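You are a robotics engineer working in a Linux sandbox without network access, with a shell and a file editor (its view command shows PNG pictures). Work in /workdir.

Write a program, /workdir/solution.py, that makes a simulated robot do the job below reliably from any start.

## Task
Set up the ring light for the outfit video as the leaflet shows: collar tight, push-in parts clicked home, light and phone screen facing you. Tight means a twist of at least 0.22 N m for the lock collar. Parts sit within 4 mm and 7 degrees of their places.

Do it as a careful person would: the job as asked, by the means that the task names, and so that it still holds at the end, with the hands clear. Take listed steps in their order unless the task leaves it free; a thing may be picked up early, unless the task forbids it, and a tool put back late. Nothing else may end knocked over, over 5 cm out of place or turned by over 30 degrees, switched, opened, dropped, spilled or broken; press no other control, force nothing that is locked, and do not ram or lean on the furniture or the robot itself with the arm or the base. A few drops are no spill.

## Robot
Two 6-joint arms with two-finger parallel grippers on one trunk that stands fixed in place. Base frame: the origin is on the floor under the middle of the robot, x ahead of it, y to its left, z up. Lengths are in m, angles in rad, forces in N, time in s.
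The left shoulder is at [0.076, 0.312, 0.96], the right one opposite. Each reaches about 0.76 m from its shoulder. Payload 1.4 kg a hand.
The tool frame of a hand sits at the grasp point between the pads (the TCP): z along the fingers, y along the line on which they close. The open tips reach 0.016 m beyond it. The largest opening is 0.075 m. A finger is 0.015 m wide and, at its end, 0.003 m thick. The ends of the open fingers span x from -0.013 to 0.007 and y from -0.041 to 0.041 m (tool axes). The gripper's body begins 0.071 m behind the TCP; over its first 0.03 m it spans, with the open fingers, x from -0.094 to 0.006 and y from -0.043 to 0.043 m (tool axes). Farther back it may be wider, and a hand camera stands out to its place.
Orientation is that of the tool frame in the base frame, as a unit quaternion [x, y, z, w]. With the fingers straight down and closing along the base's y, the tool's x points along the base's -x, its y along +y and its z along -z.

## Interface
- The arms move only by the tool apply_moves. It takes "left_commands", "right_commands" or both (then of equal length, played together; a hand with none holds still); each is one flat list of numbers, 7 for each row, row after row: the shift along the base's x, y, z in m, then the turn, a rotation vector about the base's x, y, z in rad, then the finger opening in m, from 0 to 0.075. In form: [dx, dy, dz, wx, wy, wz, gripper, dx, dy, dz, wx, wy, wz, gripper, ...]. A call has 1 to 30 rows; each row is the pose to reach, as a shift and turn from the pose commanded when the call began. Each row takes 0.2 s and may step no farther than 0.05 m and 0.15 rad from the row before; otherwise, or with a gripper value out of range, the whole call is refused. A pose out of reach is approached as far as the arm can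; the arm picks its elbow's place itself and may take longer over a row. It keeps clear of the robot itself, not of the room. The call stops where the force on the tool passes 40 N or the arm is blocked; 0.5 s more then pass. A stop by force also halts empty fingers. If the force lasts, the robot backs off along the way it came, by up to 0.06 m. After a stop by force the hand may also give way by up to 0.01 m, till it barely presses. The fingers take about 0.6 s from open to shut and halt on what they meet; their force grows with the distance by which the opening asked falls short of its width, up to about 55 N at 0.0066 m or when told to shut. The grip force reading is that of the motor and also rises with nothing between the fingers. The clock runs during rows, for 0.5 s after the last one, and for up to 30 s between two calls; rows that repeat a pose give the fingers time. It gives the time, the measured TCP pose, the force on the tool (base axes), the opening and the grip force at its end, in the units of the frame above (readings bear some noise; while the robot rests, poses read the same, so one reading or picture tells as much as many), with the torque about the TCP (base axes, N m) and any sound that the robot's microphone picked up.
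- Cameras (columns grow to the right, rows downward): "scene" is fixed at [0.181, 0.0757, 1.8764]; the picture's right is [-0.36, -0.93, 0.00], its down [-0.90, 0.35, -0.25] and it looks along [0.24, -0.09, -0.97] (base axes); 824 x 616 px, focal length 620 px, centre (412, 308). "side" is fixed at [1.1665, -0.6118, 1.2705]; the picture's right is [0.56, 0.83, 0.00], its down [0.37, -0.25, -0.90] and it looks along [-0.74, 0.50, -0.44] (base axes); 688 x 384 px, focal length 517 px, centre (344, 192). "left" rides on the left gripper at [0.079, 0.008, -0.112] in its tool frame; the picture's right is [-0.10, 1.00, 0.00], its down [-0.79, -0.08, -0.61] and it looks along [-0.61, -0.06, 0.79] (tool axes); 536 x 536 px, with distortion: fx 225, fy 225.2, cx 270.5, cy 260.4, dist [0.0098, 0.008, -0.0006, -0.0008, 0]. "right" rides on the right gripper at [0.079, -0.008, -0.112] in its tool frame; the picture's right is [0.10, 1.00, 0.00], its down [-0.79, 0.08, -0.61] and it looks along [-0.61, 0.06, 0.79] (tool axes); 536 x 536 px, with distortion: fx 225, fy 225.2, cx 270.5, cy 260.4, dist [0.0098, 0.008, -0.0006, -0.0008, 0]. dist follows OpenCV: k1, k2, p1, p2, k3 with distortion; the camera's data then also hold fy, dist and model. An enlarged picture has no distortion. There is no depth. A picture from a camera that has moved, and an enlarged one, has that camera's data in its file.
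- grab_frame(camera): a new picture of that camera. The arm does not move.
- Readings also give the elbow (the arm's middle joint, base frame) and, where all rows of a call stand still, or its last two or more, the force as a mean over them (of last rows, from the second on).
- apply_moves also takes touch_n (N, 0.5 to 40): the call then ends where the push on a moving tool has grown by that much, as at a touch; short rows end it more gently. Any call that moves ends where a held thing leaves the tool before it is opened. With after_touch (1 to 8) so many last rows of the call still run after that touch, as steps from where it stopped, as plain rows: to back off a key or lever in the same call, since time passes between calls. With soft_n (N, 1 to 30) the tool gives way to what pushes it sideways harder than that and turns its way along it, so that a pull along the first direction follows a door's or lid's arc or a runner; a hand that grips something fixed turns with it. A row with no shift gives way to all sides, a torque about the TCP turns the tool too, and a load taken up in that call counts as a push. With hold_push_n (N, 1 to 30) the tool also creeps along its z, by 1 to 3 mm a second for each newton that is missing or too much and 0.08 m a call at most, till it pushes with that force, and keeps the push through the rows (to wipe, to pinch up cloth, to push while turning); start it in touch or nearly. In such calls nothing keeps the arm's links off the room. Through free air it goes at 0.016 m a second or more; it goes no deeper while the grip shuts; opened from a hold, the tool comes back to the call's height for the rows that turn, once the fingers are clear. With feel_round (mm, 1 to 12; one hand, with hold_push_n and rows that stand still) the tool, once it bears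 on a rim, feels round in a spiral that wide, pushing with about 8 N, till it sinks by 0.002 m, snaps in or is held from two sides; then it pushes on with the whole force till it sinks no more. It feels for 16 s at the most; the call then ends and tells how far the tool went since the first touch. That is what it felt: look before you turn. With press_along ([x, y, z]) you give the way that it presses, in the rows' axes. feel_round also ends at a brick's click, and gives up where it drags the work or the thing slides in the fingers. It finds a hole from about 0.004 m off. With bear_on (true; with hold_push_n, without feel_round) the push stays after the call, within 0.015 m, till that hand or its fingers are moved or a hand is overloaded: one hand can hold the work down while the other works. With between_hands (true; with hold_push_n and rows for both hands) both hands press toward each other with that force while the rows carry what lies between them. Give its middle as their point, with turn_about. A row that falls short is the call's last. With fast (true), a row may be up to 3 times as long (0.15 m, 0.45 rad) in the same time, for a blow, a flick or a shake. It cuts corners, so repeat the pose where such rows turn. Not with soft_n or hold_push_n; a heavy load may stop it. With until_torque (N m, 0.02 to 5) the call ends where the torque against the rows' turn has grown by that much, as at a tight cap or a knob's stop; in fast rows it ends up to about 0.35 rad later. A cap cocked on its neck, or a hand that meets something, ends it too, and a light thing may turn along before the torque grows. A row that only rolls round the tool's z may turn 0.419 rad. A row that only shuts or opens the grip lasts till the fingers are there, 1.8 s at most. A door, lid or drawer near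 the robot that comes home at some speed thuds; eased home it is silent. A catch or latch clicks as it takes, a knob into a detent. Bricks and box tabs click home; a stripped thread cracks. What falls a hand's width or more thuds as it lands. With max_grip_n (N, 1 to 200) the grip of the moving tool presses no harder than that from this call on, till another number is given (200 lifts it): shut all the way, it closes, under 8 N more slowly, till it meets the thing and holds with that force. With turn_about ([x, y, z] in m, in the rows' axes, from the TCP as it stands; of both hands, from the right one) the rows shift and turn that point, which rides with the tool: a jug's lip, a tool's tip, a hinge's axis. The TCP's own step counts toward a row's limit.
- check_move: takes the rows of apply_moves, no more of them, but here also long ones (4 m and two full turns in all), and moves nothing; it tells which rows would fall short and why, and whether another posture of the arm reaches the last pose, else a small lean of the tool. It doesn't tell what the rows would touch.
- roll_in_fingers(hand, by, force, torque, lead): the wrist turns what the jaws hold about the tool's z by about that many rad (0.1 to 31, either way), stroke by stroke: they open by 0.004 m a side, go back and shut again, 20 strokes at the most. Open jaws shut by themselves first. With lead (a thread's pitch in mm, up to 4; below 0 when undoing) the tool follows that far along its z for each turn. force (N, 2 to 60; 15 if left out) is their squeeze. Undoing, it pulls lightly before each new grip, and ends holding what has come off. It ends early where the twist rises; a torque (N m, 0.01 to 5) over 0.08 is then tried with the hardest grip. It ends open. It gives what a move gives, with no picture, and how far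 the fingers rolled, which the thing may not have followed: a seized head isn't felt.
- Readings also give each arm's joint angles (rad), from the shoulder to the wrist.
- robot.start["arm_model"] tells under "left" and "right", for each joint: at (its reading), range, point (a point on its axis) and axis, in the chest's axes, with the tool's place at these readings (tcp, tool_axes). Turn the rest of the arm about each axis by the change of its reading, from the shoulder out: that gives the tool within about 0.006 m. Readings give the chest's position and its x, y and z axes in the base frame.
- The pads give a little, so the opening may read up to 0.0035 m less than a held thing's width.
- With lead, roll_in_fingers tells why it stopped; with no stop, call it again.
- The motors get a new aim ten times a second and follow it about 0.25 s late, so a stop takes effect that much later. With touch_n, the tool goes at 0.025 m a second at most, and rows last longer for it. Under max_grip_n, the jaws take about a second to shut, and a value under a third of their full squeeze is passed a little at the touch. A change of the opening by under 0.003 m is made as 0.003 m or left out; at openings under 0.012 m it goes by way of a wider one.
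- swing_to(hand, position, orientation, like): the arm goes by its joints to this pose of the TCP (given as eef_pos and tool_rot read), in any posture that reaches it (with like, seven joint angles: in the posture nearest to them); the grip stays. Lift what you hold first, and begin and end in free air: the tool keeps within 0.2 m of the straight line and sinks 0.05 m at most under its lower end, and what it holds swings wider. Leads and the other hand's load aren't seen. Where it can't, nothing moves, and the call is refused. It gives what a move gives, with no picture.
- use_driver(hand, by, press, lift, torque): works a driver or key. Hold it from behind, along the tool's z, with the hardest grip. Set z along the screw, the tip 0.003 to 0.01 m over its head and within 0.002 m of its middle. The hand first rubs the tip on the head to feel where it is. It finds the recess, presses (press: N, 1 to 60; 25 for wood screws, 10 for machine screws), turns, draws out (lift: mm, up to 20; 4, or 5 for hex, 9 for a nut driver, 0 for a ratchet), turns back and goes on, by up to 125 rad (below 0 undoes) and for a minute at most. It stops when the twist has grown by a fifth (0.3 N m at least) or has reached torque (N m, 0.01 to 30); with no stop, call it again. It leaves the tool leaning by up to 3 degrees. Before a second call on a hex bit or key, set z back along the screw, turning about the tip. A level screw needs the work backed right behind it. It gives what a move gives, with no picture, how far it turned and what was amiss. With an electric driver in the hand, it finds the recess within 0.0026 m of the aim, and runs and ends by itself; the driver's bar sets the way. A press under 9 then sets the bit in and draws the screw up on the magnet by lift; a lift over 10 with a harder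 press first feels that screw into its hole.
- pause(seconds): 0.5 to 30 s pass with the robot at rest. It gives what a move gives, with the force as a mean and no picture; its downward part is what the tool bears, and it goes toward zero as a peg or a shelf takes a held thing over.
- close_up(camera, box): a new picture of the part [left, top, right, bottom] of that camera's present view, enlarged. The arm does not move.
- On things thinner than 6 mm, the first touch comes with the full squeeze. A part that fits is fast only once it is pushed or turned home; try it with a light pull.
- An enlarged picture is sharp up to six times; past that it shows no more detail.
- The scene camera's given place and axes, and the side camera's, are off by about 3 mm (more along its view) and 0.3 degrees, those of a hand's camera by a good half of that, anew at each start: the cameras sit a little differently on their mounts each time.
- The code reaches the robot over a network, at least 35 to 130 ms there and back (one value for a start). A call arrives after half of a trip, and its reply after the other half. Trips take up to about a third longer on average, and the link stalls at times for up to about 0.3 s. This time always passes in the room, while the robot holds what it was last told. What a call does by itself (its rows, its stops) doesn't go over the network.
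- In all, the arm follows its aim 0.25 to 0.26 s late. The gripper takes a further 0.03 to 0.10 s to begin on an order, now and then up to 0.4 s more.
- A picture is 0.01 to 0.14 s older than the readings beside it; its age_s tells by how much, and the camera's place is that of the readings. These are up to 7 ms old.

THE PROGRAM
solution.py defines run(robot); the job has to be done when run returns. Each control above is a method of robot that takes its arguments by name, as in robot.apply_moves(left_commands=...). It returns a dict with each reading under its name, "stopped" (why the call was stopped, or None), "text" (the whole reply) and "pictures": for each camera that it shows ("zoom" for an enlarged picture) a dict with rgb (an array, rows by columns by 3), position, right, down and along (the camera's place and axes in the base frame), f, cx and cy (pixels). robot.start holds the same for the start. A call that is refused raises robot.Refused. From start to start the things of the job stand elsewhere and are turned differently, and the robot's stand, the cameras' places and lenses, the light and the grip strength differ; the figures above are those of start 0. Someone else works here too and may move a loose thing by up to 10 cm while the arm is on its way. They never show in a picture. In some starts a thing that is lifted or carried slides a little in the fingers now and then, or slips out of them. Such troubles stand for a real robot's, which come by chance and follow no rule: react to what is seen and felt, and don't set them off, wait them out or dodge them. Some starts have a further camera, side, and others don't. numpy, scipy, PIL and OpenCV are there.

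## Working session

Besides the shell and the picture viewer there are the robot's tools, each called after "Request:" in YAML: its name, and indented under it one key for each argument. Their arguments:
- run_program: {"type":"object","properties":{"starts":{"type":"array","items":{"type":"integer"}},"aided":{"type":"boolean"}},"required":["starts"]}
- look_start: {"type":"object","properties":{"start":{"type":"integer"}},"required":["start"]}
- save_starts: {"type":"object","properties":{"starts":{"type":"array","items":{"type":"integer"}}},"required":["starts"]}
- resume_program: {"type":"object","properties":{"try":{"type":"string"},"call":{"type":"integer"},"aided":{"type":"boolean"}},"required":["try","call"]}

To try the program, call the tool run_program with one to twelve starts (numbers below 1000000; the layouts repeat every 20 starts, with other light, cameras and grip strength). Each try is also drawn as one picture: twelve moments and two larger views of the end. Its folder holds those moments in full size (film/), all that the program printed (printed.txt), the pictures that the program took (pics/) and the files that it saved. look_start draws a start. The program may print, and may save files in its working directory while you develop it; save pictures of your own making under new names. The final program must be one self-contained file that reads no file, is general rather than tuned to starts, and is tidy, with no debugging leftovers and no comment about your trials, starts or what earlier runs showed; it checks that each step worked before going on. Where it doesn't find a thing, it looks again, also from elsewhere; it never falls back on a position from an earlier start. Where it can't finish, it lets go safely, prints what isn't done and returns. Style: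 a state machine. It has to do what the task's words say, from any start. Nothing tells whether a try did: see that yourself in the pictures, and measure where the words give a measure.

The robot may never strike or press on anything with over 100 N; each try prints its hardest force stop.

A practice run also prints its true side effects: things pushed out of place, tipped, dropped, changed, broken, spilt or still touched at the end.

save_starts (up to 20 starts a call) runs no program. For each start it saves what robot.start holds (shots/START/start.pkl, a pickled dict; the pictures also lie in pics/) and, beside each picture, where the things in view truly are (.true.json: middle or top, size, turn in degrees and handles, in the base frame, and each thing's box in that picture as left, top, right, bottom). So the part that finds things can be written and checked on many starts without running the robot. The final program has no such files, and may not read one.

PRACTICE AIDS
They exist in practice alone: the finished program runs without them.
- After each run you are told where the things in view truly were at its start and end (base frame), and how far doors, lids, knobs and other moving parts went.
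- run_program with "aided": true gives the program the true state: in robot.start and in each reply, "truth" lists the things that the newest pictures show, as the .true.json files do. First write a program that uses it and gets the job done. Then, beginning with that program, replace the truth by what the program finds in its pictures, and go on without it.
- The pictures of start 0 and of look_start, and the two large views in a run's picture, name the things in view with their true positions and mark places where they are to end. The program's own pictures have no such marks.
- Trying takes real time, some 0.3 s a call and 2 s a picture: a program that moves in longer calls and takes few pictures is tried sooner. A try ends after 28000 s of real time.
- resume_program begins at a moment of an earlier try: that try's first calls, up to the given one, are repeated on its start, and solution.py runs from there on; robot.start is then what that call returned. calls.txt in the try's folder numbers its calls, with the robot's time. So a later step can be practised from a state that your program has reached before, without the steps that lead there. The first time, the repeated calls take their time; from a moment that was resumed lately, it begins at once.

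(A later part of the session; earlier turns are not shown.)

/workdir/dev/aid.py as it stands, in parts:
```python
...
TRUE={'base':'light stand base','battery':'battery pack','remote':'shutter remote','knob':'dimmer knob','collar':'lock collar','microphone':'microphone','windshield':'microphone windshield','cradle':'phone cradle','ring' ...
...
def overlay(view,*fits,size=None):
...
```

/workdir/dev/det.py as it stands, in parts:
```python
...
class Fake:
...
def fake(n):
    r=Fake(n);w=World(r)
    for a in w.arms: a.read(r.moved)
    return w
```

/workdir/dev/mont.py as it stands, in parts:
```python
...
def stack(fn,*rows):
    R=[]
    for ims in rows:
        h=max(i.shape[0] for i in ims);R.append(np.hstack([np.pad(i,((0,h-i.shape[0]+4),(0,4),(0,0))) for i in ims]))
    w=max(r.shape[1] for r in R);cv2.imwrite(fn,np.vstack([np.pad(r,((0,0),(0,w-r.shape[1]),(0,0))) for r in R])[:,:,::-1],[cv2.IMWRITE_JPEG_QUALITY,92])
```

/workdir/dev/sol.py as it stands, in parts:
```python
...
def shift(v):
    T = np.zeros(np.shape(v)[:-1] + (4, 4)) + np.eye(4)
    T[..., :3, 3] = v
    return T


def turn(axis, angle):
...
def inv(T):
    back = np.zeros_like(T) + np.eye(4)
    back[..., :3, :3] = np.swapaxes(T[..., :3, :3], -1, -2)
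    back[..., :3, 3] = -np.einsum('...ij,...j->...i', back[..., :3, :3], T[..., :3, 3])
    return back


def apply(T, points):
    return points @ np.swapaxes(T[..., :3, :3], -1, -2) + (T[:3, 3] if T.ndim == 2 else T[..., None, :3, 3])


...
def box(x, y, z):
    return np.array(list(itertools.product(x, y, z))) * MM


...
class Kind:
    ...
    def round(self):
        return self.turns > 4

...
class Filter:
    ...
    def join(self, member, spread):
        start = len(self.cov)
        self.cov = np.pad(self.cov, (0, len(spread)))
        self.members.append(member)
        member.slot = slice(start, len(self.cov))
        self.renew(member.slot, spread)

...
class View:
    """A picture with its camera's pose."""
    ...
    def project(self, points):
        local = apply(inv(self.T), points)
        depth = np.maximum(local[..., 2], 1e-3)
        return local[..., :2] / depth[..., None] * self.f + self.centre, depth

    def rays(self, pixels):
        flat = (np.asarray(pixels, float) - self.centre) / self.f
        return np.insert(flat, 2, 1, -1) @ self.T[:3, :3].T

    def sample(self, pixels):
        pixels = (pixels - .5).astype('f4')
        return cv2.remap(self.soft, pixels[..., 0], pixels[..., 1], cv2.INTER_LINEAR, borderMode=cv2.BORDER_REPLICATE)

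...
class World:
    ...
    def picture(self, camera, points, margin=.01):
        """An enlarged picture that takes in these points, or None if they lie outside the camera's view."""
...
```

View /workdir/v/a.jpg

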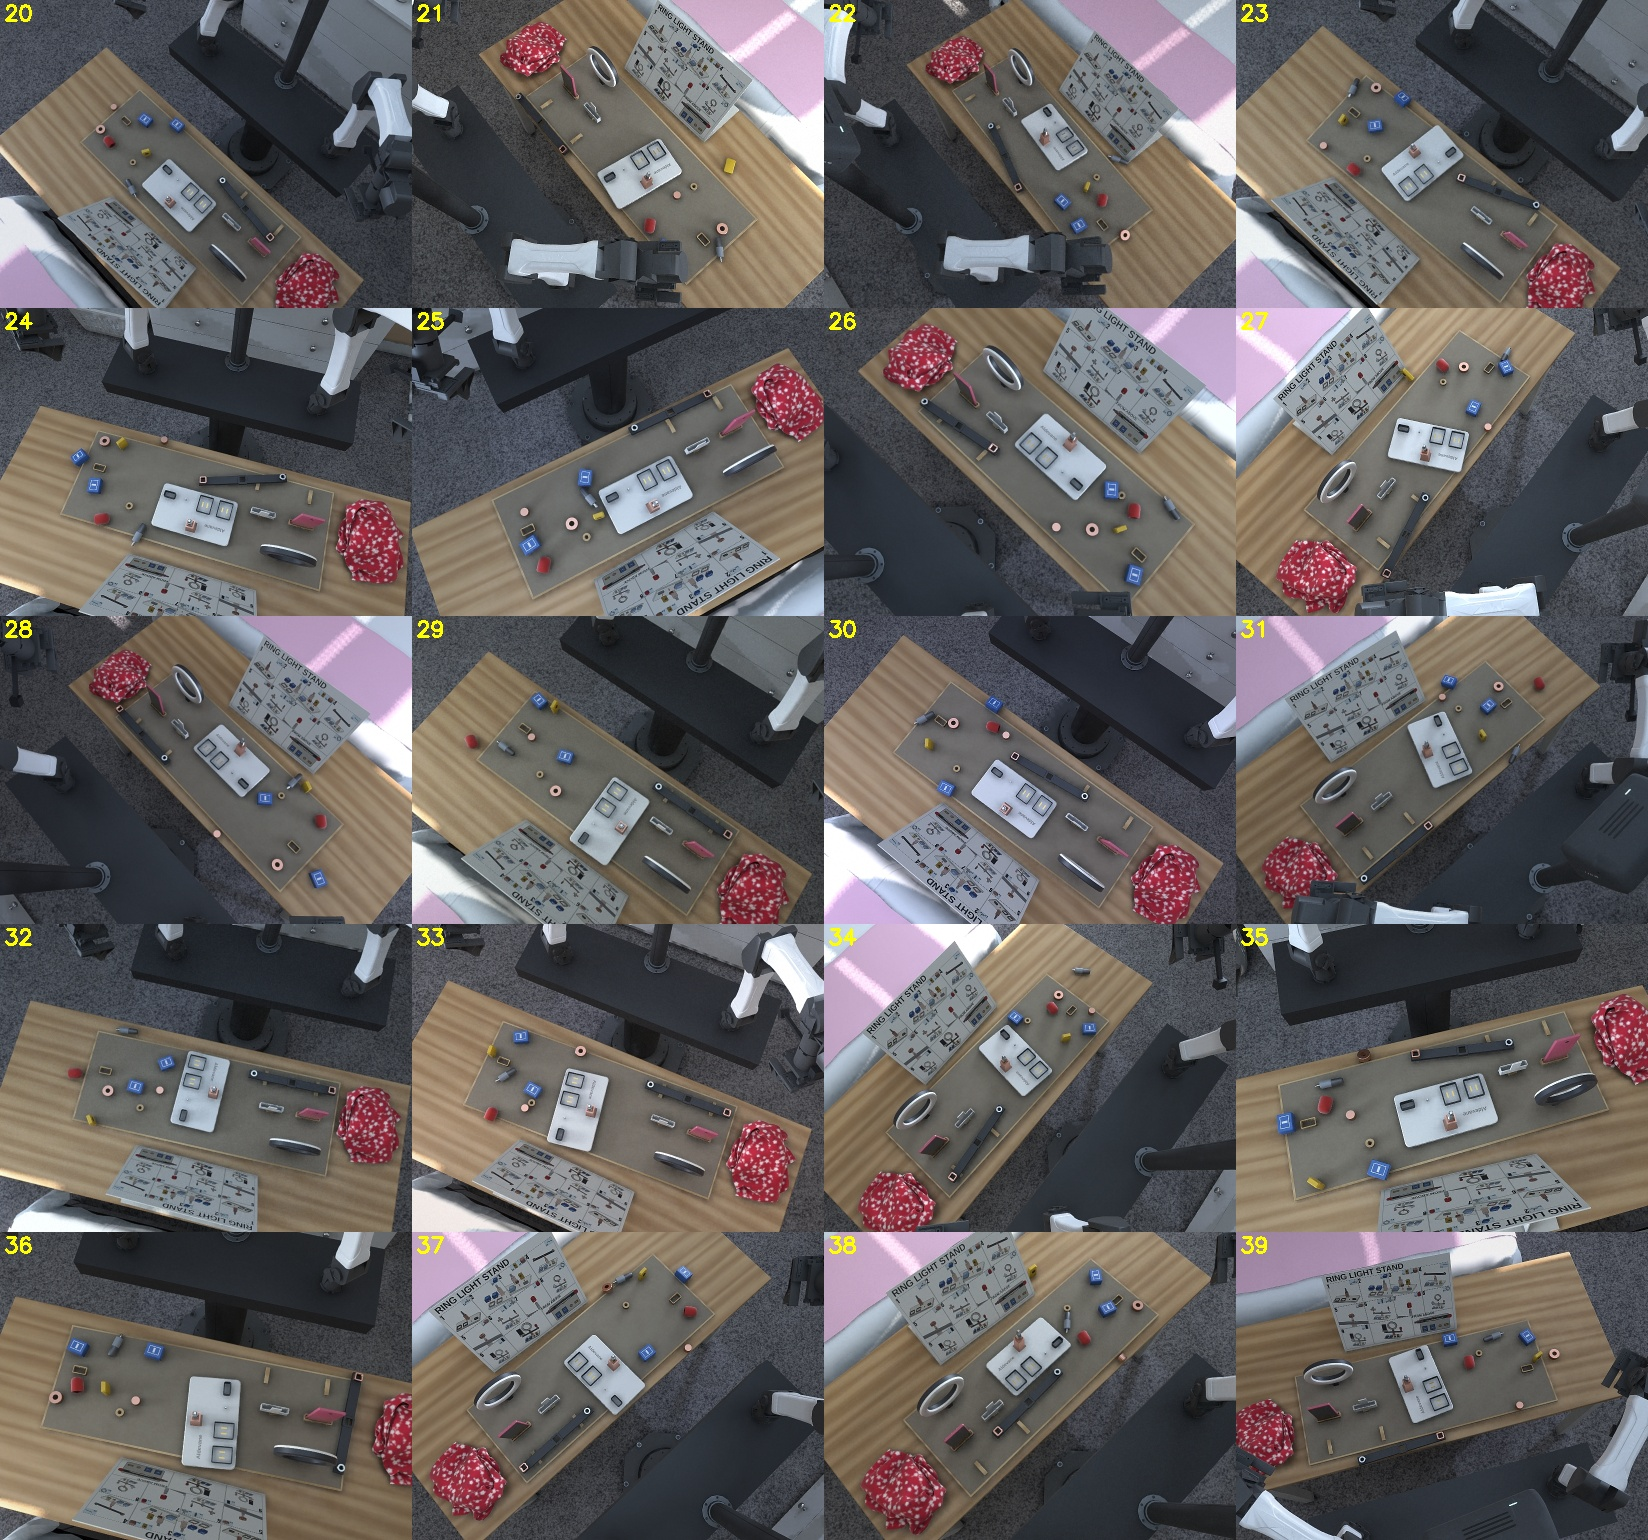

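```bash
cd /workdir/dev; cat > t12.py <<'E'
from det import *
for n in range(20,40):
    r=Fake(n);tr=r.truth
    ph=[o for o in tr if o['name']=='phone'][0]
    B=shift([*ph['centre'][:2],.729])@turn(2,np.radians(ph['yaw']))@shift([.345,.02,0])
    s=''
    for o in tr:
        if o['name'] not in TRUE.values():
            s+=f" | {o['name'][:8]} {(apply(inv(B),np.array(o['centre']))*1e3).round()} {o['yaw']-ph['yaw']:.0f} {o['tilt']:.0f} {np.round(o['size'],3)}"
            if n==20: print(o)
    print(n,(B[:2,3]*1e3).round(),ph['yaw'],s)
print()
for n in range(20,40):
    r=Fake(n);tr=r.truth
    ph=[o for o in tr if o['name']=='phone'][0]
    B=shift([*ph['centre'][:2],.729])@turn(2,np.radians(ph['yaw']))@shift([.345,.02,0])
    print(n,' '.join(f"{o['name'].split()[-1][:4]}{tuple((apply(inv(B),np.array(o['centre']))*1e3).round().astype(int).tolist())}t{o['tilt']:.0f}".replace(' ','') for o in tr if o['name'] in TRUE.values() and o['name'].split()[-1] not in('phone','light','cradle','board')))
E
OMP_NUM_THREADS=1 python t12.py
```

```text
Traceback (most recent call last):
  File "/workdir/dev/t12.py", line 9, in <module>
    s+=f" | {o['name'][:8]} {(apply(inv(B),np.array(o['centre']))*1e3).round()} {o['yaw']-ph['yaw']:.0f} {o['tilt']:.0f} {np.round(o['size'],3)}"
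                                                                                 ~^^^^^^^
KeyError: 'yaw'
```

```bash
cd /workdir/dev; python - <<'E'
from det import *
r=Fake(20)
for o in r.truth:
    if o['name'] not in TRUE.values(): print(o)
E
sed -i "s/{o\['yaw'\]-ph\['yaw'\]:.0f} {o\['tilt'\]:.0f} {np.round(o\['size'\],3)}/{o.get('yaw',0)-ph['yaw']:.0f}/; /if n==20: print/d" t12.py; OMP_NUM_THREADS=1 python t12.py
```

```text
{'name': 'floral shorts', 'centre': [0.459, 0.569, 0.754], 'corners': [[0.608, 0.531, 0.722], [0.583, 0.65, 0.723], [0.354, 0.624, 0.721], [0.385, 0.476, 0.754]], 'top_z': 0.835, 'own_corners': [[0.449, 0.523, 0.721], [0.578, 0.532, 0.721], [0.577, 0.636, 0.725], [0.429, 0.662, 0.722]], 'lies_open': 0.18, 'neck': [0.535, 0.589, 0.721]}
20 [505.   0.] -90.0  | floral s [-569.  -46.   25.] 90
21 [ 505. -113.] -89.0  | floral s [-582.  -36.   25.] 89
22 [517. -39.] -93.0  | floral s [-554.  -87.   25.] 93
23 [497. -86.] -89.0  | floral s [-555.  -28.   25.] 89
24 [455.   0.] -90.0  | floral s [-569.  -46.   25.] 90
25 [ 545. -148.] -90.0 
26 [ 505. -150.] -90.0  | floral s [-569.  -46.   25.] 90
27 [545.   4.] -90.0 
28 [502.   5.] -91.0  | floral s [-563.  -53.   25.] 91
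29 [487.  -5.] -90.0  | floral s [-574.  -28.   25.] 90
30 [505. -50.] -90.0  | floral s [-569.  -46.   25.] 90
31 [505.   0.] -90.0  | floral s [-569.  -46.   25.] 90
32 [519. -83.] -89.0  | floral s [-553.  -50.   25.] 89
33 [464.  10.] -87.0  | floral s [-562.  -26.   25.] 87
34 [515.  48.] -92.0 
35 [454. -65.] -89.0  | floral s [-584.  -35.   25.] 89
36 [460.   9.] -88.0  | floral s [-612.  -30.   25.] 88
37 [555. -50.] -90.0 
38 [496. -97.] -89.0  | floral s [-566.  -27.   25.] 89
39 [505.   0.] -90.0  | floral s [-569.  -46.   25.] 90

20 base(0,40,64)t0 remo(205,12,26)t0 cros(-219,-94,20)t3 pack(205,-154,13)t0 pack(313,-81,13)t0 knob(452,-32,0)t0 coll(414,71,8)t0 micr(147,149,11)t90 wind(349,82,18)t90
21 base(64,-37,64)t0 remo(246,223,-2)t90 cros(-310,-183,8)t17 pack(376,-161,13)t0 pack(307,-149,13)t0 knob(207,6,9)t0 coll(385,42,8)t0 micr(427,-11,11)t90 wind(225,-136,18)t90
22 base(-13,50,64)t0 remo(231,13,26)t0 cros(-54,-157,16)t14 pack(219,-90,13)t0 pack(323,-98,13)t0 knob(318,-175,5)t30 coll(444,15,7)t28 micr(212,191,2)t90 wind(303,29,18)t90
23 base(59,-36,64)t0 remo(375,26,26)t0 cros(-210,-121,20)t3 pack(267,-171,11)t22 pack(275,-30,13)t0 knob(369,141,9)t0 coll(370,-142,8)t0 micr(435,-89,11)t90 wind(225,136,18)t90
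24 base(0,40,64)t0 remo(320,-128,26)t0 cros(-123,-117,19)t2 pack(451,-41,11)t14 pack(357,42,13)t0 knob(186,-190,0)t0 coll(390,-124,8)t0 micr(158,156,11)t90 wind(288,140,18)t90
25 base(0,40,64)t0 remo(159,36,26)t0 cros(-202,-163,13)t0 pack(145,-90,13)t0 pack(380,20,13)t0 knob(357,-78,9)t0 coll(243,19,8)t0 micr(162,-29,11)t90 wind(365,89,18)t90
26 base(0,40,64)t0 remo(279,-11,26)t0 cros(-297,-109,21)t0 pack(393,-79,13)t0 pack(186,64,13)t0 knob(140,-132,9)t0 coll(222,-64,8)t0 micr(352,149,11)t90 wind(276,64,18)t90
27 base(-4,-31,64)t0 remo(159,197,18)t54 cros(-295,-165,15)t16 pack(202,-74,13)t0 pack(403,-73,13)t0 knob(174,-157,9)t0 coll(313,53,8)t0 micr(456,-40,6)t78 wind(268,114,18)t89
28 base(0,38,64)t0 remo(260,156,26)t0 cros(-301,-136,21)t0 pack(187,19,13)t0 pack(494,-46,4)t0 knob(160,-187,0)t0 coll(370,-113,8)t0 micr(216,144,11)t90 wind(377,100,18)t90
29 base(-68,63,63)t1 remo(327,-145,26)t0 cros(-270,-122,21)t0 pack(186,-22,13)t0 pack(391,-133,13)t0 knob(327,-9,9)t0 coll(139,92,8)t0 micr(377,74,11)t90 wind(487,128,9)t89
30 base(0,40,64)t0 remo(344,65,26)t0 cros(-53,-91,17)t2 pack(255,-184,9)t16 pack(205,149,13)t0 knob(153,-119,9)t0 coll(328,-45,8)t0 micr(423,3,11)t90 wind(208,-116,18)t90
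31 base(62,1,64)t0 remo(209,-67,26)t0 cros(-283,-183,4)t0 pack(267,181,10)t12 pack(308,8,13)t0 knob(204,148,9)t0 coll(394,44,8)t0 micr(258,-189,2)t90 wind(520,-49,9)t89
32 base(31,-30,64)t0 remo(366,149,26)t0 cros(-271,-122,21)t0 pack(252,5,13)t0 pack(167,-99,13)t0 knob(167,-1,9)t0 coll(342,38,8)t0 micr(336,-189,2)t90 wind(469,1,9)t89
33 base(64,36,64)t0 remo(416,-48,26)t0 cros(-271,-123,21)t0 pack(232,28,13)t0 pack(345,-132,13)t0 knob(234,95,9)t0 coll(131,-157,8)t0 micr(342,12,11)t90 wind(331,152,17)t87
34 base(68,2,64)t0 remo(258,-87,26)t0 cros(-245,-109,21)t0 pack(350,-127,13)t0 pack(195,117,13)t0 knob(419,-85,9)t0 coll(387,58,8)t0 micr(541,67,2)t90 wind(322,34,18)t90
35 base(0,42,64)t0 remo(370,146,26)t0 cros(-95,-115,18)t2 pack(210,154,13)t0 pack(427,-34,13)t0 knob(254,-10,9)t0 coll(184,-180,3)t14 micr(296,-119,11)t90 wind(316,-56,18)t90
36 base(-47,46,64)t0 remo(275,13,26)t0 cros(-430,-30,13)t0 pack(164,-129,13)t0 pack(393,-97,13)t0 knob(183,30,9)t0 coll(416,64,8)t0 micr(285,-128,11)t90 wind(363,16,18)t89
37 base(-7,-63,63)t1 remo(339,117,26)t0 cros(-270,-122,21)t0 pack(458,22,9)t17 pack(152,-107,13)t0 knob(274,-189,0)t0 coll(216,170,6)t25 micr(280,160,11)t90 wind(370,-101,18)t90
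38 base(0,39,64)t0 remo(234,262,17)t0 cros(-113,-75,13)t0 pack(381,89,13)t0 pack(316,-28,13)t0 knob(220,-185,4)t88 coll(404,-92,8)t0 micr(179,34,11)t90 wind(175,-50,18)t90
39 base(-12,18,64)t0 remo(413,1,26)t0 cros(-127,-187,4)t0 pack(132,152,13)t0 pack(407,89,13)t0 knob(299,-150,9)t0 coll(485,5,-1)t0 micr(291,124,11)t90 wind(175,45,18)t90
```

```bash
cd /workdir/dev; cat > t12.py <<'E'
from det import *
ims=[]
for n in range(20,40):
    w=fake(n);tr=w.robot.truth
    ph=[o for o in tr if o['name']=='phone'][0]
    B=shift([*ph['centre'][:2],.729])@turn(2,np.radians(ph['yaw']))@shift([.345,.02,0])
    v=View(w.robot.whole,w.scene)
    g=np.stack(np.meshgrid(np.arange(-.8,.8,.004),np.arange(.6,-.3,-.004),-.009),-1)[:,:,0]
    im=(v.sample(v.project(apply(B,g))[0])-25).clip(0,255).astype('u1')
    for y in (.2,.3,.4,-.2): im[int((.6-y)/.004),::3]=(255,255,0)
    cv2.putText(im,str(n),(4,20),0,.7,(255,255,0),2);ims.append(im)
cv2.imwrite('../v/a.jpg',np.vstack([np.hstack(ims[i:i+4]) for i in range(0,20,4)])[:,:,::-1])
E
OMP_NUM_THREADS=1 python t12.py; grep -rh -o '.\{0,30\}leaflet.\{0,300\}' /workdir/runs/*/printed.txt /workdir/start0/pics/*.json /workdir/shots/*/pics/*.true.json 2>/dev/null | sort | uniq | head -8
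```

```text
(no output)
```

View /workdir/v/a.jpg

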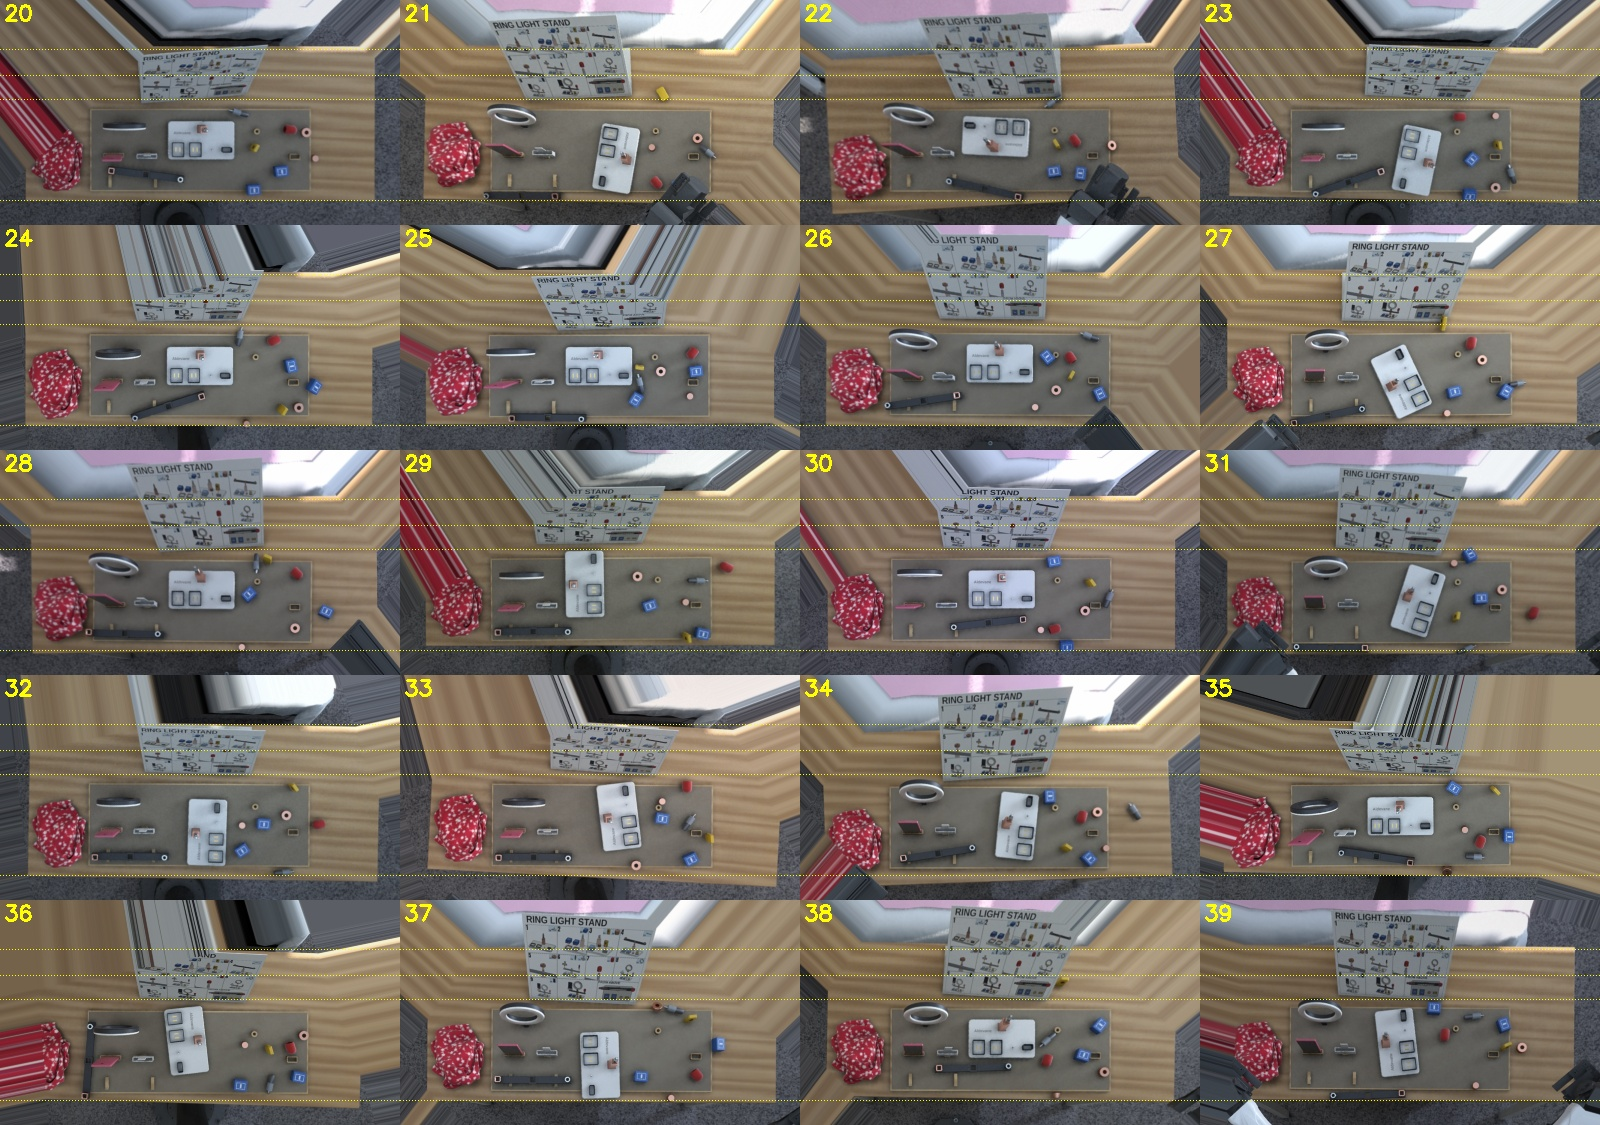

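```bash
cd /workdir/dev; cat > t12.py <<'E'
from det import *
ims=[]
for n in (21,22,31,32,34,38):
    w=fake(n);tr=w.robot.truth
    ph=[o for o in tr if o['name']=='phone'][0]
    B=shift([*ph['centre'][:2],.729])@turn(2,np.radians(ph['yaw']))@shift([.345,.02,0])
    v=w.picture(w.scene,apply(B,box((-260,260),(180,380),(0,270))))
    im=overlay(v);cv2.putText(im,str(n),(4,20),0,.7,(255,255,0),2);ims.append(cv2.resize(im,None,fx=.65,fy=.65,interpolation=cv2.INTER_AREA))
cv2.imwrite('../v/a.jpg',np.vstack([np.hstack(ims[i:i+3]) for i in range(0,6,3)])[:,:,::-1])
E
OMP_NUM_THREADS=1 python t12.py
```

```text
(no output)
```

View /workdir/v/a.jpg

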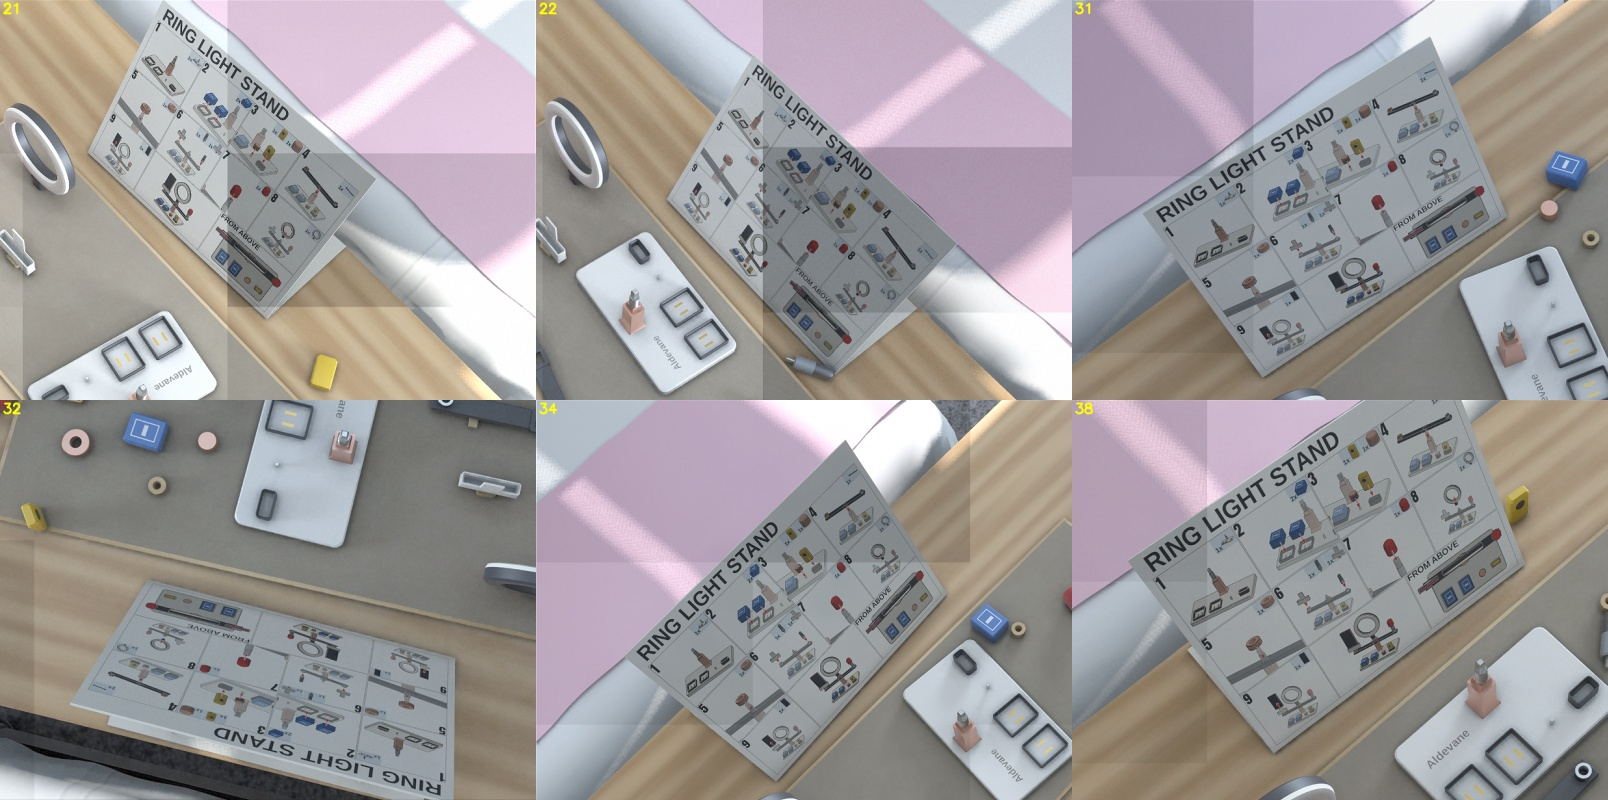

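View /workdir/start0/pics/000_side.png

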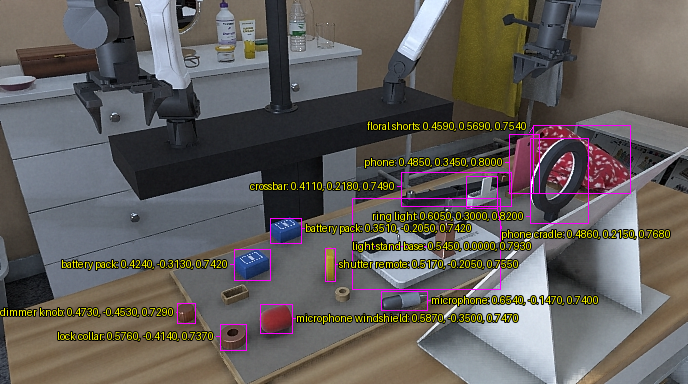

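```bash
cd /workdir/dev; cat > t12.py <<'E'
from det import *
from scipy.optimize import least_squares
C={31:((1072,0),[(1264,377),(1506,219),(1143,212),(1430,38)]),34:((536,400),[(779,780),(945,592),(629,661),(846,441)]),22:((536,0),[(667,200),(833,377),(756,55),(957,243)]),21:((0,0),[(88,156),(267,318),(163,1),(377,180)]),32:((0,400),[(455,657),(148,580),None,(69,704)])}
F={21:(346,244),22:(917,307),32:(109,726),38:(1187,648)}
V={}
for n in list(C):
    w=fake(n);tr=w.robot.truth
    ph=[o for o in tr if o['name']=='phone'][0]
    B=shift([*ph['centre'][:2],.729])@turn(2,np.radians(ph['yaw']))@shift([.345,.02,0])
    V[n]=w.picture(w.scene,apply(B,box((-260,260),(180,380),(0,270)))),B
def res(p):
    W,H,a,z=p[:4];r=[]
    for i,(n,(o,px)) in enumerate(C.items()):
        v,B=V[n];x,y,yaw=p[4+3*i:7+3*i];T=B@shift([x,y,-.009+z])@turn(2,yaw)
        P=np.array([[s*W/2,h*H*np.sin(a),h*H*np.cos(a)] for h in(0,1) for s in(-1,1)])
        for u,q in zip(v.project(apply(T,P))[0],px):
            if q: r+=list(u-(np.array(q)-o)/.65)
    return r+[z*1e3/2]
s=least_squares(res,[.42,.3,.4,0]+[0,.2,0]*len(C));print(s.x[:4]*1e3,np.degrees(s.x[2]),s.x[4:].reshape(-1,3)*1e3,np.round(s.fun))
for i,(n,(o,px)) in enumerate(C.items()):
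    if n in F:
        v,B=V[n];x,y,yaw=s.x[4+3*i:7+3*i];T=B@shift([x,y,-.009])@turn(2,yaw);r=v.rays((np.array(F[n])-o)/.65);e=v.T[:3,3];print(n,apply(inv(T),e+r*(.722-e[2])/r[2])*1e3)
E
OMP_NUM_THREADS=1 python t12.py
```

```text
[418.73 300.08 527.69  -2.91] 30.23456601274963 [[-50.39 196.61 -82.77]
 [-17.65 189.62  81.44]
 [ 32.98 211.3   31.41]
 [-83.53 211.17  53.96]
 [ -9.23 208.05 -31.42]] [-2.  0.  1. -2.  0.  1.  1. -0.  2.  4.  5.  0. -4. -2. -2. -3.  1. -0.  1. -4. -1.  2. -1.  2. -0. -2.  1.  1. -0.  2. -0. -1. -5.  0.  0. -0.  3. -0. -1.]
22 [208.4  191.01   2.  ]
21 [208.88 190.47   2.  ]
32 [206.31 193.72   2.  ]
```

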